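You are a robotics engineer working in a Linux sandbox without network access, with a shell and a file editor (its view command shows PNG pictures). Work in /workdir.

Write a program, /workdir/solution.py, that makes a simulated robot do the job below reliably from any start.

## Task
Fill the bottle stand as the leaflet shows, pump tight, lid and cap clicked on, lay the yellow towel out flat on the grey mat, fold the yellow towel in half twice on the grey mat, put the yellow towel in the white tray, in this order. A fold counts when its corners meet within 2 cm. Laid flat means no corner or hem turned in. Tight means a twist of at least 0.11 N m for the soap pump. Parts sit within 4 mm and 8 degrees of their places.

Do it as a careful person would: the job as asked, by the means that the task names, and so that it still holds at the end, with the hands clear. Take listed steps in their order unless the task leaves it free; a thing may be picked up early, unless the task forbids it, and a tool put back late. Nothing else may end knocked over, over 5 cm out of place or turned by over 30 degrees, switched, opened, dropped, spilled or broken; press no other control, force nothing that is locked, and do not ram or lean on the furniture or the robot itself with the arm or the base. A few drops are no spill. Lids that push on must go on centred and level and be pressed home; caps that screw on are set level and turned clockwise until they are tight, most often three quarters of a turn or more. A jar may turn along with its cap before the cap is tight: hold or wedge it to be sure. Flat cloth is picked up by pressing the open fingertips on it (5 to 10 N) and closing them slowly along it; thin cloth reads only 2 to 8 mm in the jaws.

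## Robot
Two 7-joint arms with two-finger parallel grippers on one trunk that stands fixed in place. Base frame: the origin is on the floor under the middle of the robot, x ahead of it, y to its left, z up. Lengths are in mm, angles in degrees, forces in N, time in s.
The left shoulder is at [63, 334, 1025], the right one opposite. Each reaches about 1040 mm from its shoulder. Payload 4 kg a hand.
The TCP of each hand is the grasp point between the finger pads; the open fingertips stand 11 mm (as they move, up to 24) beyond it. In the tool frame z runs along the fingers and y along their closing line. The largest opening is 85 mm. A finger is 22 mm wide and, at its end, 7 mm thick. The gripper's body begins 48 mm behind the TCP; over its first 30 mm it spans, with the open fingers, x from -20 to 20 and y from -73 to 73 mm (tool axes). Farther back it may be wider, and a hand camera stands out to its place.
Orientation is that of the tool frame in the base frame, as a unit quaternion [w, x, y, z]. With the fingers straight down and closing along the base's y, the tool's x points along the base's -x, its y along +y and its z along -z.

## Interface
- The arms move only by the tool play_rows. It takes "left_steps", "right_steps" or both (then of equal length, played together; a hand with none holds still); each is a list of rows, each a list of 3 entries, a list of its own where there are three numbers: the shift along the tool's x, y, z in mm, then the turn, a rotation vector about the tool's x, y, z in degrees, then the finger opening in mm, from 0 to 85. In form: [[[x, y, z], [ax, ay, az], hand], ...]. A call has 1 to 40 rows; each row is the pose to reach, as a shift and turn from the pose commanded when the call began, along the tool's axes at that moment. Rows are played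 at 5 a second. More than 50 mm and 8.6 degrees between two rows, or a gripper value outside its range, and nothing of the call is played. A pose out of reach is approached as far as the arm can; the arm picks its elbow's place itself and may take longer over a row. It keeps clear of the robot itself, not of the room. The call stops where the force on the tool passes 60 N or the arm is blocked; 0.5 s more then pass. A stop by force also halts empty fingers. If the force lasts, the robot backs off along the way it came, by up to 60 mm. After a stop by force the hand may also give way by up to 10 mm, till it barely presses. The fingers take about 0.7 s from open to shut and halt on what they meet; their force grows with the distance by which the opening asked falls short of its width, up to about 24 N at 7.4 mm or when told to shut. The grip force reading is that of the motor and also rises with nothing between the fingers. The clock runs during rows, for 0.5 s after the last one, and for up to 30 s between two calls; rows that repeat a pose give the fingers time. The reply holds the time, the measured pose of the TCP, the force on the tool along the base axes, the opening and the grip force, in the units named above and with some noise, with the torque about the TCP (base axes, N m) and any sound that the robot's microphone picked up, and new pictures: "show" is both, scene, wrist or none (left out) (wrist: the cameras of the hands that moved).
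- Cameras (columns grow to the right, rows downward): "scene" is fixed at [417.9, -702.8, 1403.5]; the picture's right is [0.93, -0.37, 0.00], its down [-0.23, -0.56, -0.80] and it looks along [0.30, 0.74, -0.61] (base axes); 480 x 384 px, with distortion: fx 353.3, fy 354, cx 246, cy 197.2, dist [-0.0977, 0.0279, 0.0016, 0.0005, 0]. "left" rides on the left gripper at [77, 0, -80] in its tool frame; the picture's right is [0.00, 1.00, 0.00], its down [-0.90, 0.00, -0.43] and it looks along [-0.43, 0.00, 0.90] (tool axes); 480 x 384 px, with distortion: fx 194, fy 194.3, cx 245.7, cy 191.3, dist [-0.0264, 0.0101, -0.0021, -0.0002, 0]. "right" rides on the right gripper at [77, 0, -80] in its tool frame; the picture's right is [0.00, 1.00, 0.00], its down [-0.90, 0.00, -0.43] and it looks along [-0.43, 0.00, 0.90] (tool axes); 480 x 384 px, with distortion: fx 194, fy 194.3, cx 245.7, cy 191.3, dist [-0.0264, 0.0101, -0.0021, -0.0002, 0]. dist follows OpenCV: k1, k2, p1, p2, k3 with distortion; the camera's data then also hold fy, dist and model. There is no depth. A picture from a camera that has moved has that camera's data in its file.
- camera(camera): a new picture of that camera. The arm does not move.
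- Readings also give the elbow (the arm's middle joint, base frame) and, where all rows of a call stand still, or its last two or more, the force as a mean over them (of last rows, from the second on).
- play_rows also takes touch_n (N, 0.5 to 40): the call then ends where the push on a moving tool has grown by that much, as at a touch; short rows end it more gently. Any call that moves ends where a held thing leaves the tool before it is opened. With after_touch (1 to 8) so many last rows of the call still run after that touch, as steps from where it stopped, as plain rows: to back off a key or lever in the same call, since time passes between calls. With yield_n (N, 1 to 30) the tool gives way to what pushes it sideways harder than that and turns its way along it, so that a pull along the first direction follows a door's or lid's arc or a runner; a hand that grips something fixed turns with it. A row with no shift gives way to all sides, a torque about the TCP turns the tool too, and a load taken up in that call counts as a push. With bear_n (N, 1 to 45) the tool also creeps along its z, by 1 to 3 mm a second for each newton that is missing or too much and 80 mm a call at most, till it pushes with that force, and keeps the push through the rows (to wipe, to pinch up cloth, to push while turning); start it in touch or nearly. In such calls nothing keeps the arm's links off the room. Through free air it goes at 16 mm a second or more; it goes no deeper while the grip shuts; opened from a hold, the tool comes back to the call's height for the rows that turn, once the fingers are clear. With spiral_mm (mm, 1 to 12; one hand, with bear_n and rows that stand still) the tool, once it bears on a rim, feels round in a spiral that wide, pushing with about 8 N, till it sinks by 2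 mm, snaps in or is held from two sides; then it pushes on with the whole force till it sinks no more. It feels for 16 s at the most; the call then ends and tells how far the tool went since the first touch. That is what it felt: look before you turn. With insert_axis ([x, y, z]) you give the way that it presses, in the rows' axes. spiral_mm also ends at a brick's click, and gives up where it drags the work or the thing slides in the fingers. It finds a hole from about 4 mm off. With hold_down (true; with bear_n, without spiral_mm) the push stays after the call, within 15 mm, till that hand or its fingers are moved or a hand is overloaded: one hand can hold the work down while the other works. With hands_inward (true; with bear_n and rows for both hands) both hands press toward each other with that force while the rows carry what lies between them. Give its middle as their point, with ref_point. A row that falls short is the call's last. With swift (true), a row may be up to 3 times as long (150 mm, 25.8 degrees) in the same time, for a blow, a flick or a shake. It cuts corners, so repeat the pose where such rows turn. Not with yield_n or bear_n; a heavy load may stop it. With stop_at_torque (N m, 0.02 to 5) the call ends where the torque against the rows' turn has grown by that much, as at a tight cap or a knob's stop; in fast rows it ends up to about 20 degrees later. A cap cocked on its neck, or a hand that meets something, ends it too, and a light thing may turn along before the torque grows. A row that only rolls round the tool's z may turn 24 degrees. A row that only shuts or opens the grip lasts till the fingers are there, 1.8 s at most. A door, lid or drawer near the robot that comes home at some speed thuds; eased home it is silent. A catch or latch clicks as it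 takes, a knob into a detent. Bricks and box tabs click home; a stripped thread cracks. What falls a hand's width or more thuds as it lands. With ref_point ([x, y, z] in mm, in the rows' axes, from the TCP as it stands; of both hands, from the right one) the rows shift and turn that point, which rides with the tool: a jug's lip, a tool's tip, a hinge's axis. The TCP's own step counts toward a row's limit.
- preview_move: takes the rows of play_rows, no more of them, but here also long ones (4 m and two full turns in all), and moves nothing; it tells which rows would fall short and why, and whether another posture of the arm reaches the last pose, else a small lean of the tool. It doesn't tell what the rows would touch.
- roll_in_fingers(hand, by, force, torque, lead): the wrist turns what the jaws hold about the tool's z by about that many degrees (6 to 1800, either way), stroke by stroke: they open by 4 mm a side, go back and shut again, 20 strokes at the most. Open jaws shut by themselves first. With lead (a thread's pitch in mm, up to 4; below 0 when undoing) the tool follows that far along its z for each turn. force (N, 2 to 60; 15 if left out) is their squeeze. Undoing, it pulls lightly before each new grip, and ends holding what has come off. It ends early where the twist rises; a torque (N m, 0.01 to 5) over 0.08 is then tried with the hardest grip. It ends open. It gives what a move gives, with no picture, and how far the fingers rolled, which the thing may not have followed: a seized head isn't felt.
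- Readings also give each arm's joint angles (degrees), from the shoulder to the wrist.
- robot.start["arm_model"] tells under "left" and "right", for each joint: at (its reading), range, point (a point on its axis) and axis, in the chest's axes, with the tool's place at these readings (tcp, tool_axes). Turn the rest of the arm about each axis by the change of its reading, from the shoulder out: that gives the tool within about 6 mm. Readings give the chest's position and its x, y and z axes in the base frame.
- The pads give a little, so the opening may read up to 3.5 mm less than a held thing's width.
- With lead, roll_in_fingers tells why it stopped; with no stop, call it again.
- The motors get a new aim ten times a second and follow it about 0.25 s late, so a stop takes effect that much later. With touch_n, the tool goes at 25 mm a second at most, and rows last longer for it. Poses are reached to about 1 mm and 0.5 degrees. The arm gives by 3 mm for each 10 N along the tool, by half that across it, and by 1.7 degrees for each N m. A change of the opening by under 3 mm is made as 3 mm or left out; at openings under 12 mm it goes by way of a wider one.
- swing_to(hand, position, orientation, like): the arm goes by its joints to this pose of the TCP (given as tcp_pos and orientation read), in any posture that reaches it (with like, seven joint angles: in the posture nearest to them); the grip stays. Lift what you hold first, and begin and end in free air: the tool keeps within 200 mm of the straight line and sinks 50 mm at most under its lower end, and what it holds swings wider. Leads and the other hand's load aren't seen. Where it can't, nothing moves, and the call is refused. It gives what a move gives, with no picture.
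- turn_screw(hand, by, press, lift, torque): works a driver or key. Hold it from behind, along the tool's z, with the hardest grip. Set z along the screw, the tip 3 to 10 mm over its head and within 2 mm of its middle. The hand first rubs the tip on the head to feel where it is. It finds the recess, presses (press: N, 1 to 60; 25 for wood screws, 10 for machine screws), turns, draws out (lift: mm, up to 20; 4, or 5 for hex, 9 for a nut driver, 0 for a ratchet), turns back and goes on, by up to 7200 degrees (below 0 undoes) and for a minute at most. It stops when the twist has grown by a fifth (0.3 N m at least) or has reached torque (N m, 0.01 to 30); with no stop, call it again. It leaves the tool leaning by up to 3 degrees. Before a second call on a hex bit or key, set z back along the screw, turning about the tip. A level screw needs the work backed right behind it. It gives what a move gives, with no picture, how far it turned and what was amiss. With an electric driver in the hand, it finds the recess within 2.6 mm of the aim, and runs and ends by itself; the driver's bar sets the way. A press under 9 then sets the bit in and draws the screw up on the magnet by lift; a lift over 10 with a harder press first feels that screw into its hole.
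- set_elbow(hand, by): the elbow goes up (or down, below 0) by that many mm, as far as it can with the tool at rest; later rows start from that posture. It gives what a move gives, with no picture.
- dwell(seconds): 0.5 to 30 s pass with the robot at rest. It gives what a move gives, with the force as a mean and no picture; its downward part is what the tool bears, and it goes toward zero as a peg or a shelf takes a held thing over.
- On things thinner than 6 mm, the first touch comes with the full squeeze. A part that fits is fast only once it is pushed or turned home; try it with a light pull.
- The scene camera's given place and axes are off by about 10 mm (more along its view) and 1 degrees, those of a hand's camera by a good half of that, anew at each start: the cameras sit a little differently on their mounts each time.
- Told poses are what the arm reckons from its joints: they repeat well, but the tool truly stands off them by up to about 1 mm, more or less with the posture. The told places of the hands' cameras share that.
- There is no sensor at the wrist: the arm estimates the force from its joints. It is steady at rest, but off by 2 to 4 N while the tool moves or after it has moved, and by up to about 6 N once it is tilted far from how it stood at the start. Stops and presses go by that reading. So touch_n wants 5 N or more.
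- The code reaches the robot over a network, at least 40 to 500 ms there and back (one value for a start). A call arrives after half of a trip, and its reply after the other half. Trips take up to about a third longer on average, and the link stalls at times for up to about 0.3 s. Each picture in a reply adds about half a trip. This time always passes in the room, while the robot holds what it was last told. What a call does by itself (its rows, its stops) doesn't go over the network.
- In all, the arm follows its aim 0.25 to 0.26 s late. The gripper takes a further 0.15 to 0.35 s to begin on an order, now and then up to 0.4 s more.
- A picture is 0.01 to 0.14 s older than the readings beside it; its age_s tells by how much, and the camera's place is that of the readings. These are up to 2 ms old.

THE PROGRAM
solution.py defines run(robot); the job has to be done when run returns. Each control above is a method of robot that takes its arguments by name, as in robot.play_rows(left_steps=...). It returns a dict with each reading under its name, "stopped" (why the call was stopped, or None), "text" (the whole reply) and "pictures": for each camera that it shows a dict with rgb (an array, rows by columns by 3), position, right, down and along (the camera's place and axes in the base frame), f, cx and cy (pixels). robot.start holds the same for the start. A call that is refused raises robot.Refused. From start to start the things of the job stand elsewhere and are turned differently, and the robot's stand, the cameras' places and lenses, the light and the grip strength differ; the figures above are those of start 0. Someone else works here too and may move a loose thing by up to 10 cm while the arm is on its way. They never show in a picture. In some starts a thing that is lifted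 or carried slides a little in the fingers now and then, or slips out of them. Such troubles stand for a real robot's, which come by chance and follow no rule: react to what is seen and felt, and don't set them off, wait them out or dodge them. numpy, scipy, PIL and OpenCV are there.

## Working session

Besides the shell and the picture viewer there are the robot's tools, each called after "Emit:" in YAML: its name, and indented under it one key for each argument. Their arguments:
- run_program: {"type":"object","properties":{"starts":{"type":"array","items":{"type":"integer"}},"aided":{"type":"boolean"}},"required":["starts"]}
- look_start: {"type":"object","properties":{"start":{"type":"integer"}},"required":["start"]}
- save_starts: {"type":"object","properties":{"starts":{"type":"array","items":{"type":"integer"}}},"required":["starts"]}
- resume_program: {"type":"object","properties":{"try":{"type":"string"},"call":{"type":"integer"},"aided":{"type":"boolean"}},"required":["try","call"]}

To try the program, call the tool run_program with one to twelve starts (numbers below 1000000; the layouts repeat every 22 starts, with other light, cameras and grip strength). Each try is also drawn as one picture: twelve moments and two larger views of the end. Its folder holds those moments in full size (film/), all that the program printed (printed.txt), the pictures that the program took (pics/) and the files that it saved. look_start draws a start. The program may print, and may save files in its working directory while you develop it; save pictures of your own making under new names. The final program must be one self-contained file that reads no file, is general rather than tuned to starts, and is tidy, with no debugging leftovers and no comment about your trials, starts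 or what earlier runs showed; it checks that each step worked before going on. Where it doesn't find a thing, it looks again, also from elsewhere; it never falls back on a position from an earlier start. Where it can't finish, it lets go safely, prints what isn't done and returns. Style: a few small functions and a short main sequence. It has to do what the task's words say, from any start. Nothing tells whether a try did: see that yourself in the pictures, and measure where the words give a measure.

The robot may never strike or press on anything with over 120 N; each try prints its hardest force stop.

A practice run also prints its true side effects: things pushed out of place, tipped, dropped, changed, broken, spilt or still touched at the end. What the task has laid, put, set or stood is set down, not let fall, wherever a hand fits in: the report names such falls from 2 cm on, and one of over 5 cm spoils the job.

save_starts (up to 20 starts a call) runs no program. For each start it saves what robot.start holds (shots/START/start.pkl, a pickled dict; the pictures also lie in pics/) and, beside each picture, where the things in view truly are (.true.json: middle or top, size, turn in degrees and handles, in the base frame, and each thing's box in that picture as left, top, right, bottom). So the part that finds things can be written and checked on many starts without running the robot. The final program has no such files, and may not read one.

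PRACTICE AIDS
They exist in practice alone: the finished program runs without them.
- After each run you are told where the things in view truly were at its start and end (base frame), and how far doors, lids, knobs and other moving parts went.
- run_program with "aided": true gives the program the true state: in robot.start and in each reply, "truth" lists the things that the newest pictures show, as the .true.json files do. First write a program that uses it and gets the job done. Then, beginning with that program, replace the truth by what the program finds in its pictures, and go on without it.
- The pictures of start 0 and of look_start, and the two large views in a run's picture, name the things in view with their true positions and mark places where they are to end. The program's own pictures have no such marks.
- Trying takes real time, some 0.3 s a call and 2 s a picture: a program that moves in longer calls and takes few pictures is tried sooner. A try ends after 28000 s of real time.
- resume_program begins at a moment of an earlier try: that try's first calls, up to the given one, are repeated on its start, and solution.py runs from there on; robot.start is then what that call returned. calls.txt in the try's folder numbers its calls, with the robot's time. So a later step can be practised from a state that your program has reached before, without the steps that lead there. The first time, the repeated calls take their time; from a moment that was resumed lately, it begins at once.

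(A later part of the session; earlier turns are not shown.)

```bash
cd /workdir && wc -l solution.py && cat dev/x23.py && ls runs | tail -5
```

```text
2064 solution.py

LIFTS = dict(X=dict(pu=42, pv=42, rise3=45), H=dict(pu=42, pv=42, rise3=90), C=dict(pu=16, pv=75, rise3=60), D=dict(pu=18, pv=48, rise3=60, arrive=1.0))
TOWELS = (3, 10, 13, 18, 21, 5, 8, 16, 25, 32, 35, 54)
def trials(self):
    for k in range(4):
        D['v'] = 'XHCD'[(TOWELS.index(START) + 2 * k + k // 2) % 4]; K.update({'arrive': 0.8, **LIFTS[D['v']]})
        try:
            self.fold_twice(); self.check_corners(40); self.put_away(); self.check_corners(99)
        except Trouble as trouble:
            log('TROUBLE', trouble)
        if self.rig.reply['time_s'] > D['until'] - 60: raise TimeoutError
Laundry.do_towel = trials
def job(robot, rig):
    D['until'] = 500
    towel_only(robot, rig)
034_start32
034_start35
034_start5
034_start54
034_start8
```

```bash
cd /workdir && cat dev/m_towel.py
```

```text
# ---------------------------------------------------------------- the towel

HEM_EDGE, PLAIN_EDGE, SIDE = 292.0, 312.0, 302.0
AREA = HEM_EDGE * PLAIN_EDGE
PIXEL, MAP_REACH = 2.0, 640
YELLOW = colour((255, 300), (0.7, 9), (30, 999))
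Corner = namedtuple("Corner", "p inward hem score")
Edge = namedtuple("Edge", "ends inward score slack")
Pinch = namedtuple("Pinch", "point axes opening sweep thick most")
K = dict(ahead=(-4, 10), want=(0, 5), aside=(16, 6), x2=3, y2=4.5, rise3=45, pu=42, pv=42, arrive=0.8)


def reddish(rgb):
    return rgb[..., 0] > 135


def crossing(p, way, other, other_way):
    """Where two lines meet."""
    return p + way * np.linalg.lstsq(np.c_[way, -other_way], other - p, rcond=None)[0][0]


class Cloth:
    """The towel's outline as the views show it on a map, and the corners and edges on it."""

    def __init__(self, views, plane, tray):
        self.plane, grid = plane, plane.grid(MAP_REACH, PIXEL)
        yellow, bright = (np.fmin.reduce([view.votes(grid, test) for view in views]) for test in (YELLOW, reddish))
        self.yellow, unseen = ndimage.binary_opening(yellow > 0), np.isnan(yellow)
        hems = (bright > 0) & (ndimage.distance_transform_edt(~self.yellow) < 8.5) & (abs(tray.local(grid)[..., :2]).max(-1) > 128)
        cloth = cv2.morphologyEx((self.yellow | hems).astype(np.uint8), cv2.MORPH_CLOSE, cv2.getStructuringElement(cv2.MORPH_ELLIPSE, (11, 11)))
        ring = max(cv2.findContours(cloth, cv2.RETR_EXTERNAL, cv2.CHAIN_APPROX_NONE)[0], key=cv2.contourArea, default=None)
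        self.area = 0.0 if ring is None else cv2.contourArea(ring) * PIXEL ** 2
        self.whole, self.corners = False, []
        if self.area > 3000:
            columns, rows = ring[:, 0].T
            self.whole = ndimage.binary_dilation(unseen, iterations=2)[rows, columns].mean() < 0.02
            points = grid[np.r_[rows, rows[0]], np.r_[columns, columns[0]]]
            run = np.r_[0, np.cumsum(norm(np.diff(points, axis=0)))]
            self.ring = np.stack([np.interp(np.arange(0, run[-1], PIXEL), run, c) for c in points.T], -1)
            self.middle = grid[cv2.drawContours(np.zeros_like(cloth), [ring], 0, 1, -1) > 0].mean(0)
            self.corners = sorted(self.find_corners(), key=lambda corner: -corner.score)

    def cells(self, points):
        return tuple(np.clip((self.plane.local(points)[..., :2] + MAP_REACH) / PIXEL, 0, len(self.yellow) - 1).round().astype(int).T)

    def find_corners(self):
        """Bends of the outline; the towel's own corners are square and sharp, with the white hem along one arm."""
        ring = self.ring
        back, ahead = (unit(np.roll(ring, shift, 0) - ring) for shift in (15, -15))
        bend = np.where(np.cross(ahead, back)[:, 2] > 0, (back * ahead).sum(1), -1)
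        for k in np.nonzero((bend > -0.7) & (bend == ndimage.maximum_filter1d(bend, 25, mode="wrap")))[0]:
            arms = [ring[(k + side * np.arange(4, 26)) % len(ring)] for side in (1, -1)]
            ways = [unit(arm[11:].mean(0) - arm[:11].mean(0)) for arm in arms]
            p = crossing(arms[0].mean(0), ways[0], arms[1].mean(0), ways[1])
            white = [1 - min(self.yellow[self.cells(arm[6:] + depth * side * cross(UP, way))].mean() for depth in (5, 9, 12))
                     for arm, way, side in zip(arms, ways, (1, -1))]
            score = 1 - abs(angle_between(*ways) - 90) / 45 - norm(p - ring[k]) / 30 - 0.5 * (1 - abs(white[0] - white[1]))
            yield Corner(p if norm(p - ring[k]) < 12 else ring[k], unit(back[k] + ahead[k]), ways[np.argmax(white)], score)

    def edges(self):
        """Straight stretches of the outline; the towel's own edges run along its stripes or square to them."""
        ring, smooth = self.ring, ndimage.gaussian_filter(self.yellow.astype(np.float32), 1.5)
        slope = (ndimage.sobel(smooth, 0) + 1j * ndimage.sobel(smooth, 1)) * np.exp(1j * np.radians(heading(self.plane.R[:, 0])))
        bends = [norm(ring[:, :2] - p).argmin() for p in cv2.approxPolyDP(ring[:, None, :2].astype(np.float32), 5, True)[:, 0]]
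        edges = []
        for first, last in product(bends, repeat=2):
            piece = np.roll(ring, -first, 0)[:(last - first) % len(ring) + 1]
            inward = cross(UP, level(piece[-1] - piece[0]))
            if 175 < norm(piece[-1] - piece[0]) < 340 and abs((piece - piece[0]) @ inward).max() < 17:
                stripes = slope[self.cells(piece[8:-8] + np.arange(9, 26, 2)[:, None, None] * inward)] * np.exp(-1j * np.radians(heading(inward)))
                square = (abs(stripes) ** 2 * np.cos(4 * np.angle(stripes))).sum() / ((abs(stripes) ** 2).sum() + 10)
                corners = [next((corner for corner in self.corners if norm(corner.p - p) < 18), Corner(p, 0, 0, 0)) for p in piece[[0, -1]]]
                ends = np.array([corner.p for corner in corners])
                length, doubtful = norm(ends[1] - ends[0]), sum(corner.score < 0.3 for corner in corners)
                score = min(1, length / SIDE) + 0.6 * (square - 1) + 0.3 * sum(max(0, corner.score) for corner in corners)
                if score > 0.35:
                    edges.append(Edge(ends, inward, score - 0.7 * doubtful, 45 if doubtful else self.length(*corners) - length))
        return [edge for edge in edges if not any(other.score > edge.score and other.inward @ edge.inward > 0.9 for other in edges)]

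    def length(self, first, second):
        """The length that the towel's edge has between two of its corners."""
        way = unit(second.p - first.p)
        return HEM_EDGE if abs(first.hem @ way) + abs(second.hem @ way) > 1 else PLAIN_EDGE

    def bounds(self, quad):
        """The four corners of the outline, whose sides should run about as those of the given ones do."""
        quad, lines = quad + self.middle - quad.mean(0), []
        for k in range(4):
            side = frame((quad[k - 1] + quad[k]) / 2, heading(quad[k] - quad[k - 1]))
            along, across, _ = side.local(self.ring).T
            near = (abs(along) < 0.4 * norm(quad[k] - quad[k - 1])) & (abs(across) < 50)
            slope, offset = np.polyfit(along[near], across[near], 1) if near.sum() > 10 else (0, 0)
            lines.append((side.at(0, offset), side.R @ (1, slope, 0)))
        return np.array([crossing(*lines[k], *lines[(k + 1) % 4]) for k in range(4)])

    def sides(self):
        """The four corners in turn and what each side lacks of its length, if the towel shows four and nearly all its area."""
        corners = sorted(self.corners[:4], key=lambda corner: heading(corner.p - self.middle))
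        if len(corners) < 4 or min(corner.score for corner in corners) < 0.2 or self.area < 0.95 * AREA:
            return None, None
        short = [self.length(corners[k - 1], corners[k]) - norm(corners[k].p - corners[k - 1].p) for k in range(4)]
        log('FLAT', np.array(short), norm(corners[0].p - corners[2].p) - norm(corners[1].p - corners[3].p), self.area / AREA)
        return np.array([corner.p for corner in corners]), np.array(short)


def layer_corners(view, corner, first, second):
    """The top layer's corner in a close view, and the corners of lower layers that peep out; the two ways run inward along its edges."""
    steps = np.arange(-40.0, 76.0, 0.7)
    grid = corner + steps[:, None, None] * first + steps[:, None] * second
    red, green, blue = np.moveaxis(np.log(view.colours(grid) + 4), -1, 0)
    warm = ndimage.gaussian_filter(green - blue, 1)
    parts = ndimage.label(ndimage.binary_opening(warm > max(np.percentile(warm[warm < 0.1], 50) + 0.045, 0.08), np.ones((3, 3))))[0]
    cloth = parts == np.bincount(parts[parts > 0]).argmax()
    shade = red + 0.055 * np.minimum(red - blue, 1.4) - 0.5 * ~cloth

    def edge(shade, start):
        """The first darkening on the way out, on lines from the start on: its place and slope."""
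        smooth = ndimage.gaussian_filter(shade, (0.8, 2.5))
        drop = np.roll(smooth, -3, 0) - np.roll(smooth, 2, 0)
        lines = np.nonzero((steps > start + 4) & (steps < start + 26))[0]
        peaks = (drop > 0.1) & (drop >= ndimage.maximum_filter1d(drop, 5, 0)) & (steps[:, None] < 50)
        places = steps[len(steps) - 1 - peaks[::-1, lines].argmax(0)]
        slope = np.clip(stats.theilslopes(places, steps[lines])[0], -0.25, 0.25)
        return np.median(places - slope * (steps[lines] - start)), slope

    u = 30
    for _ in range(3):
        v, side_slope = edge(shade.T, u)
        u, front_slope = edge(shade, v)
    du, dv = steps[:, None] - u, steps - v
    lower = []
    for out, along in ((front_slope * dv - du, dv), (side_slope * du - dv, du)):
        strip = ndimage.binary_opening(cloth & (out > 1.5), np.ones((4, 4))) & (along < 34)
        if strip.any():
            lower.append(grid[strip][(du + dv)[strip].argmin()])
    return corner + (u + 2) * first + (v + 1.3) * second, lower


def tips_at(point, R, opening=0):
    """The place of the TCP that has the fingertips astride a point, their lowest edge at its height."""
    return point - tip_length(opening) * R[:, 2] + (9 * abs(R[2, 0]) + abs(R[2, 1]) * opening / 2) * UP


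def slant_for(opening, thick, most):
    """The slant that has the outer finger on the mat while the inner one is on cloth so thick."""
    return min(most, np.degrees(np.arcsin(thick / (opening + 7))))


def pinch_at(hand, point, azimuth, opening=44, sweep=0 * UP, thick=0, most=0):
    """A pinch with the camera toward the azimuth that leans that way as little as the arm's reach allows."""
    for tilt in sorted(range(-40, 57, 4), key=abs):
        R = lean(heading(sweep), slant_for(opening, thick, most)) @ aim(azimuth, tilt)
        if min(hand.ease(tips_at(point + rise * UP, R), R, 38) for rise in (0, 30)) > 0.2:
            break
    return Pinch(point + 9 * np.clip(8 * R[2, 0], -1, 1) * at_height(R[:, 0], 0), R, opening, sweep, thick, most)


def pinch_across(hand, point, inward, side, opening=44, thick=0, most=0):
    """A pinch in which the inner finger pins the cloth at the point while the outer one sweeps its edge up against it."""
    return pinch_at(hand, point - opening / 2 * inward, heading(inward) + side, opening, opening / 2 * inward, thick, most)


def held_way(hand, steps):
    """Poses of the tool that take pinched cloth through points, each with about the given axes."""
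    return [(tips_at(point, R), R) for point, R in ((point, hand.within_reach(point + 30 * UP, axes)) for point, axes in steps)]


def arc(start, end, apex):
    """Points on the way of an edge that is folded over."""
    return [start + (end - start) * share + rise * apex * UP
            for share, rise in ((0.1, 0.5), (0.35, 1), (0.6, 1), (0.88, 0.5), (1, 0))]


def halved(quad):
    """The corners that bound a cloth once its first two are laid on the other two; those come first."""
    a, b, c, d = quad
    return np.array([d, c, (b + c) / 2, (a + d) / 2])


def free_edge(half):
    """The edge between the first two corners that bound the halved towel."""
    ends = half[:2] if cross(half[1] - half[0], half[3] - half[0])[2] > 0 else half[1::-1]
    return Edge(ends, cross(UP, level(ends[1] - ends[0])), 3, 0)


def descent(end, way, length, drag):
    """Points on the way of hanging cloth that is laid down backward and drawn taut."""
    return [end + (length * ahead + drag * rest) * way + (length * rise + 7) * UP for ahead, rest, rise in (
        (1, 1, 1.07), (0.7, 0.8, 0.87), (0.4, 0.55, 0.66), (0.16, 0.35, 0.38), (0.03, 0.25, 0.14), (0, 0, 0.03), (0, 0, 0))]


def hung_way(hand, pinch, down, twist):
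    """Poses of the tool that lift pinched cloth clear, turn it and lay it down along a descent."""
    start, azimuth = pinch.point + pinch.sweep, heading(pinch.axes[:, 0])
    steps = [(start + (down[0] - start) * (share, share, share ** 0.6), share) for share in (0.15, 0.4, 0.7, 1)] + [(p, 1) for p in down]
    return held_way(hand, [(p, aim(azimuth + share * twist)) for p, share in steps])


def trailed(start, way, end, last_way):
    """Points on a curve that sets out one way and arrives another, each with the turn of a cloth that trails behind."""
    span, tail, course = norm(end - start), start - 60 * way, []
    for share in np.linspace(0, 1, 15)[1:]:
        p = sum(weight * share ** k * (1 - share) ** (3 - k) * q for k, (weight, q) in enumerate(
            zip((1, 3, 3, 1), (start, start + 0.25 * span * way, end - 0.55 * span * last_way, end))))
        tail = p - 60 * level(p - tail)
        course.append((p, wrap(heading(p - tail) - heading(way))))
    return course


class Laundry:
    """The towel and its tray. A plan is {hand: (pinch, way)}."""

    def __init__(self, rig, mat, things):
        self.rig, self.mat, self.top = rig, mat, mat.p[2]
        self.side = np.sign(mat.local(things[0].p)[1])
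        self.spot = frame(mat.p + 18 * level(rig.other(rig.nearest(mat.p)).shoulder - mat.p), heading(mat.R[:, 0]))
        self.where = mat.at(150, -260 * self.side)
        self.tray = Thing("white tray", [(block((-115, 115), (-115, 115), (21, 25)), WHITE)], sides=4)
        self.walls = Body([Solid(block((111, 115), (-115, 115), (0, 25)) @ turn(a * UP)) for a in range(0, 360, 90)])
        self.obstacles = [*things, self.walls, leaflet(mat.at(200, 205 * self.side), mat.R)]
        for hand in rig.hands:
            outward = np.sign(hand.shoulder[1]) * max(35, np.sign(hand.shoulder[1]) * hand.bearing(mat.p) + 25)
            hand.rest = hand.shoulder + 400 * toward(outward) + 10 * UP, aim(outward, 10)
        self.half, self.quarter, self.cloth, self.latest = None, None, None, []
        self.ahead = np.array(K['ahead'], float)
        self.find_tray()

    def stow(self, *hands):
        for hand in hands:
            if norm(hand.p - hand.rest[0]) > 20:
                self.rig.fly(hand, *hand.rest, 85, self.top + 190)

    def views(self, target, above=330):
        hand = self.rig.nearest(target)
        self.stow(self.rig.other(hand))
        self.latest = [look(hand, target, hand.bearing(target) + side, 70, above, self.top + HEADROOM) for side in (-30, 30)]
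        return self.latest

    def see(self, height=3, above=330):
        """The towel, from where it was last, else from other places."""
        places = [self.mat.at(0, 0), self.mat.at(100, -330 * self.side), self.mat.at(-100, -350 * self.side), self.mat.at(200, 0)]
        for place in places + places:
            self.cloth = Cloth(self.views(self.where, above), frame(self.mat.p + height * UP, heading(self.mat.R[:, 0])), self.tray)
            self.where, above = at_height(self.cloth.middle, self.top) if self.cloth.area > 3000 else place, 360
            if self.cloth.whole:
                report_seen(self, self.cloth)
                return self.cloth
        raise Trouble("the towel is not to be seen")

    def find_tray(self):
        """Makes sure of the tray in the latest views, or else looks for it."""
        tray, spread = self.tray, [10, 10, 0.01, 0.01, 0.01, 5]
        if tray.p is None or fit(tray, self.latest, spread, reaches=(6, 3, 2))[0] < 0.5:
< truncated lines 256-468 >
...(pinch.sweep.any()), way[-1][0].round().tolist()) for h, (pinch, way) in plan.items()])
        ends = []
        try:
            self.grab(plan, most=6.4 if peel else 99)
            self.where = self.spot.p
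            if len(plan) > 1:
                self.lay(plan, slack)
            else:
                self.carry({hand: way for hand, (_, way) in plan.items()})
            ends = [at_height(way[-1][0], self.top) for _, way in plan.values()]
        except Trouble as trouble:
            print(f"Trying again: {trouble}.")
            log('TROUBLE', trouble)
        self.release(plan, 44)
        return ends, list(places)

    def flatten(self):
        """Lays the towel out on the mat till all of it is seen to lie flat there, handy for folding; gives its corners."""
        spurned, ends, area, stuck = [], [], 0, False
        for attempt in range(24):
            cloth = self.see()
            if self.quarter is not None and cloth.area < 0.35 * AREA and attempt < 3:
                self.unfold()
                continue
            doubled, liked = self.half is not None and 0.42 < cloth.area / AREA < 0.62, ()
            known, self.half, self.quarter = [free_edge(cloth.bounds(self.half))] if doubled else [], None, None
            quad, short = cloth.sides()
            if quad is not None:
                skew = norm(quad[0] - quad[2]) - norm(quad[1] - quad[3])
                if short.max() < 13 + attempt / 2 and abs(skew) < 45 and abs(self.mat.local(quad)[:, :2]).max() < 193 + attempt:
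                    ways = [np.roll(quad[::step], k, 0) for k, step in product(range(4), (1, -1))]
                    worth, quad = max(((self.first_fold(turned)[0], turned) for turned in ways), key=itemgetter(0))
                    if worth > -0.1 - 0.04 * attempt:
                        return quad
                    log('UNHANDY', worth)
                elif short.max() > 13 and area > 0.94 * cloth.area:
                    liked = quad[[short.argmax() - 1, short.argmax()]]
            if ends and cloth.area < area + 3000 and not doubled:
                spurned, stuck = spurned[-4:] + ends, stuck or cloth.area < 0.77 * AREA
            elif ends:
                spurned = []
            ends, places = self.open_out(cloth, known, liked, spurned, doubled or stuck and cloth.area < 0.77 * AREA)
            area, spurned = cloth.area * bool(ends), spurned if ends else spurned[-8:] + places + places
            if doubled and len(ends) > 1 and attempt < 2:
                self.half = np.array([*ends, *(p + 150 * level(self.spot.p - np.mean(ends, 0)) for p in ends[::-1])])
        raise Trouble("the towel does not lie flat")

    # Folding

    def fold_plans(self, hand, start, end, depth, apex, opening, thick, first, slant):
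        """Ways for a hand to pinch across the edge at the start and to lay that edge down at the end, the fingers turning with it."""
        way = level(end - start)
        for side in 90, -90:
            pinch = pinch_across(hand, start + depth * way, way, side, opening, thick, first)
            upright = aim(heading(way) + side, np.degrees(np.arcsin(pinch.axes[2, 0])))
            axes = [lean(heading(way), first - share * (first + slant)) @ upright for share in (0, 0.25, 0.6, 0.9, 1)]
            held = pinch.point + pinch.sweep
            yield pinch, held_way(hand, zip(arc(held, held + end - start - (2 * depth - slant / 8) * way, apex), axes))

    def first_fold(self, quad, offsets=(0 * UP, 0 * UP)):
        """The best plan that lays the first two corners on the other two, each off by its offset, and its worth."""
        a, b, c, d = quad
        inset, way = 16 * level(b - a), level(c + d - a - b)
        plans = [dict(zip(self.rig.hands, pair)) for pair in product(*(
            list(self.fold_plans(hand, start + side * inset, end + side * inset + offset + 14 * UP, 34, 90, 44, 0, 0, 0))
            for hand, start, end, side, offset in zip(self.rig.hands, (a, b), (d, c), (1, -1), offsets)))]
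        return max(((self.rate(plan) * (1.2 + 0.2 * way @ self.spot.R[:, 0]), plan) for plan in plans), key=itemgetter(0))

    def second_fold(self, half):
        """The best plan that lays the first corner of the halved towel on the second, and its worth."""
        a, b, c, d = half
        inset = 72 * level(c + d - a - b)
        plans = [(first + slant / 2, {hand: part}) for hand, first, slant in product(self.rig.hands, (30, 21, 13), (15, 0))
                 for part in self.fold_plans(hand, a + inset, b + inset + 22 * UP, 43, 100, 57, 8.5, first, slant)]
        return max(((self.rate(plan) * (slant / 38) ** 2 * (1 - abs(pinch.axes[2, 0])) ** 3, plan)
                    for slant, plan in plans for pinch, _ in plan.values()), key=itemgetter(0))

    def fold(self, plan, least, opening, height):
        hand, (pinch, _) = next(iter(plan.items()))
        log('PLAN fold', self.rate(plan), heading(pinch.sweep), [(h.name, round(heading(p.axes[:, 0])), round(angle_between(p.axes[:, 2], -UP)), p.most, round(angle_between(w[-1][1][:, 2], -UP))) for h, (p, w) in plan.items()])
        try:
            if self.pinch(plan, 8, height) < least:
                raise Trouble("the fingers missed a layer of the towel")
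            self.carry({hand: way for hand, (_, way) in plan.items()})
        finally:
            self.release(plan, opening, level(pinch.sweep) * (norm(hand.p - pinch.point) > 100))

    def fold_once(self):
        """Lays the towel out and folds it with both hands; gives the corners that should now bound it, the next to be moved first.

        The top layer is set off toward the other corner: it lies inside the second fold, where its way round is shorter.
        """
        quad = self.flatten()
        for k in 3, 2, 0, 1:
            hand = self.rig.hands[k in (1, 2)]
            quad[k] = self.close_corner(hand if hand.mount.any() else self.rig.other(hand), quad[k])
        order = max(([0, 1, 2, 3], [1, 0, 3, 2]), key=lambda order: self.second_fold(halved(quad)[order])[0])
        half = halved(quad)[order]
        offsets = np.outer(self.ahead, level(half[0] - half[3])) + np.outer(K['aside'], level(half[1] - half[0]))
        report_before(self, self.ahead)
        self.fold(self.first_fold(quad, offsets[order[:2]])[1], 2.7, 24, 3)
        self.half, self.where = half, half.mean(0)
        return half

    def halves(self, half):
        """Looks at the halved towel: the corners that bound it, the lower layer's two, and how far the top layer's lie ahead and aside."""
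        cloth = self.see(8)
        if not 0.45 < cloth.area / AREA < 0.6:
            raise Trouble("the towel does not lie halved")
        seen, axes = cloth.bounds(half), np.array([level(half[0] - half[3]), level(half[1] - half[0])])
        layers = [self.layers(seen, k, 10) for k in (0, 1)]
        lower = np.array([(lower or [corner + 5 * axes[0]])[0] for (_, lower), corner in zip(layers, half)])
        ahead, aside = ((np.array([top for top, _ in layers]) - lower) @ axes.T).T
        excess = 2 * (norm(seen[:2] - seen[:1:-1]) - norm(half[:2] - half[:1:-1]))
        return seen, lower, np.where((excess > 12) & (ahead > 0), np.maximum(ahead, excess), ahead), aside

    def halve(self):
        """Folds the towel once, and anew till its corners meet."""
        for attempt in range(7):
            try:
                half = self.fold_once()
                seen, lower, ahead, aside = self.halves(half)
                report_half(self, half, seen, ahead, aside)
                self.ahead -= 0.35 * np.clip(ahead - K['want'], -15, 15)
                if np.hypot(ahead, aside).max() < 19.5 and abs(ahead - K['want']).max() < 10 + attempt and aside[0] > 6 - 2 * attempt:
                    return np.array([lower[0], lower[1] + (np.diff(ahead) / 2 + K['y2']) * level(half[0] - half[3]), *seen[2:]])
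                raise Trouble("the corners of the first fold do not meet")
            except Trouble as trouble:
                print(f"Trying again: {trouble}.")
                log('TROUBLE', trouble)
        raise Trouble("the first fold does not come out right")

    def fold_twice(self):
        """Folds the towel once with both hands and again with one."""
        half = self.halve()
        half[:, 2] = self.top + 8
        report_before(self, 0)
        self.fold(self.second_fold(half + np.outer((0, K['x2'], 0, 0), level(half[1] - half[0])))[1], 6, 28, 6)
        self.half = None
        self.follow(halved(half[[0, 3, 2, 1]]))

    def follow(self, quarter):
        """Finds the twice folded towel about where these corners should bound it; the first is its own."""
        self.quarter, self.where = quarter, at_height(quarter.mean(0), self.top)
        cloth = self.see(14, 280)
        if not 0.15 < cloth.area / AREA < 0.33:
            raise Trouble("the towel does not lie folded")
        self.quarter = cloth.bounds(quarter)

    def check_corners(self, limit):
        top, lower = self.layers(self.quarter, 0, 16)
        report_quarter(self, [top, *lower])
        if cdist([top, *lower], [top, *lower]).max() > limit:
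            raise Trouble("the towel's corners do not meet")

    # Putting away

    def slide(self, goal, twist):
        """Presses on the folded towel and slides it to a place, turning it; where it can, the way round that eases the top layer outward."""
        quarter, plans = self.quarter, []
        middle, sense = at_height(quarter.mean(0), self.top + 10), np.sign(cross(quarter[0] - quarter[1], quarter[0] - quarter[3])[2])
        for hand, azimuth, angle in product(self.rig.hands, range(0, 360, 30), [a for a in twist + np.array([-360, 0, 360]) if abs(a) < 220]):
            steps = [(middle + (at_height(goal, middle[2]) - middle) * min(1, 1.4 * share), aim(azimuth + angle * share ** 1.3))
                     for share in np.linspace(0, 1, 7)[1:]]
            way = [(tips_at(p, R, 70), R) for p, R in ((p, hand.within_reach(p + 40 * UP, R)) for p, R in steps)]
            plan = {hand: (pinch_at(hand, middle, azimuth, 70), way)}
            plans.append((self.rate(plan) - max(abs(R[2, 1]) for _, R in way) + 0.1 * sense * np.sign(angle), plan, angle))
        _, plan, angle = max(plans, key=itemgetter(0))
        (hand, (pinch, way)), = plan.items()
        log('PLAN slide', self.rate(plan), hand.name, round(heading(pinch.axes[:, 0])), round(angle_between(pinch.axes[:, 2], -UP)), round(angle), sense, [round(angle_between(R[:, 2], -UP)) for _, R in way])
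        self.stow(self.rig.other(hand))
        self.rig.fly(hand, tips_at(pinch.point + 50 * UP, pinch.axes, 70), pinch.axes, 70, self.top + 170)
        self.rig.go(hand, tips_at(pinch.point + 8 * UP, pinch.axes, 70), step=15)
        self.rig.press(hand, 6)
        sunk = hand.p[2] - tips_at(pinch.point, pinch.axes, 70)[2]
        rows = self.rig.tracks({hand: [(p + sunk * UP, R, None) for p, R in way + way[-1:]]}, 20.0, 7.0)
        self.rig.play(rows, bear_n=6, insert_axis=(-UP @ hand.R).tolist())
        self.withdraw(plan)
        self.follow(goal + (quarter - quarter.mean(0)) @ turn(twist * UP).T)

    def handle(self):
        """Where to take the folded towel: by the corner where all its layers join. Also the way to pull, and its angle from the first fold's side."""
        _, crease_end, heart, spine_end = self.quarter
        point = at_height(heart + K['pu'] * level(spine_end - heart) + K['pv'] * level(crease_end - heart), self.top + 7)
        pull = level(point - self.quarter.mean(0))
        return point, pull, wrap(heading(pull) - heading(heart - spine_end))

    def line_up(self):
        """Slides the folded towel to the side of the mat, its handle toward the tray; gives the way in which it is to arrive there."""
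        for attempt in range(3):
            self.find_tray()
            _, pull, slant = self.handle()
            into = min((self.tray.R @ toward(azimuth) for azimuth in range(0, 360, 90)), key=lambda way: self.side * way @ self.mat.R[:, 1])
            run_up = crossing(at_height(self.tray.p, self.top), turn(slant / 2 * UP) @ into, self.mat.at(0, -70 * self.side), self.mat.R[:, 0])
            goal, twist = self.mat.at(np.clip(self.mat.local(run_up)[0], -85, -20), -70 * self.side), wrap(heading(into) - heading(pull))
            if attempt == 2 or abs(twist) < 20 and norm((self.quarter.mean(0) - goal)[:2]) < 45:
                return turn(K['arrive'] * slant * UP) @ into
            self.slide(goal, twist)
            report_quarter(self, None)

    def lift_plans(self, arrival):
        """Plans that take the folded towel by its handle and trail it over the rim into the tray, each with its twist."""
        point, pull, _ = self.handle()
        end = at_height(self.tray.p + ((point - self.quarter.mean(0)) @ pull + 3) * arrival, self.top + 7)
        course = trailed(point, pull, end, arrival)
        for hand, side in product(self.rig.hands, (0, 180)):
            steps = [(p + min(K['rise3'], 15 + norm(p - point), 0.9 * norm(p - end)) * UP, aim(heading(pull) + side + twist)) for p, twist in course]
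            yield {hand: (pinch_at(hand, point, heading(pull) + side, 85), held_way(hand, steps))}, course[-1][1]

    def put_away(self):
        """Lays the folded towel in the tray."""
        for _ in range(3):
            plan, twist = max(self.lift_plans(self.line_up()), key=lambda found: self.rate(found[0]))
            (hand, (pinch, way)), = plan.items()
            log('PLAN tray', self.rate(plan), hand.name, round(heading(pinch.axes[:, 0])), round(angle_between(pinch.axes[:, 2], -UP)), round(twist), way[-1][0].round().tolist())
            if self.pinch(plan, 10, 10) > 3:
                break
            self.release(plan, 85)
            self.follow(self.quarter)
        else:
            raise Trouble("the fingers missed the folded towel")
        try:
            self.carry({hand: way})
            self.rig.press(hand, 6)
            self.rig.play({hand: [(hand.p, hand.R, 85)] * 7}, bear_n=6, insert_axis=(-UP @ hand.R).tolist())
            self.withdraw(plan)
        except Trouble:
            self.release(plan, 85)
            raise
        self.follow(self.tray.p + (self.quarter - self.quarter.mean(0)) @ turn(twist * UP).T)
        self.find_tray()
        if abs(self.tray.local(self.quarter)[:, :2]).max() > 113:
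            raise Trouble("the towel does not lie inside the tray")

    def do_towel(self):
        """Folds the towel and puts it away, all over again where its corners are seen not to meet."""
        for limit in 18.5, 19.5, 21, 23:
            try:
                self.fold_twice()
                self.check_corners(limit + 1)
                self.put_away()
                return self.check_corners(limit)
            except Trouble as trouble:
                print(f"Trying again: {trouble}.")
                log('TROUBLE', trouble); report_pass(self)
        raise Trouble("the towel does not get folded and into the tray")
```

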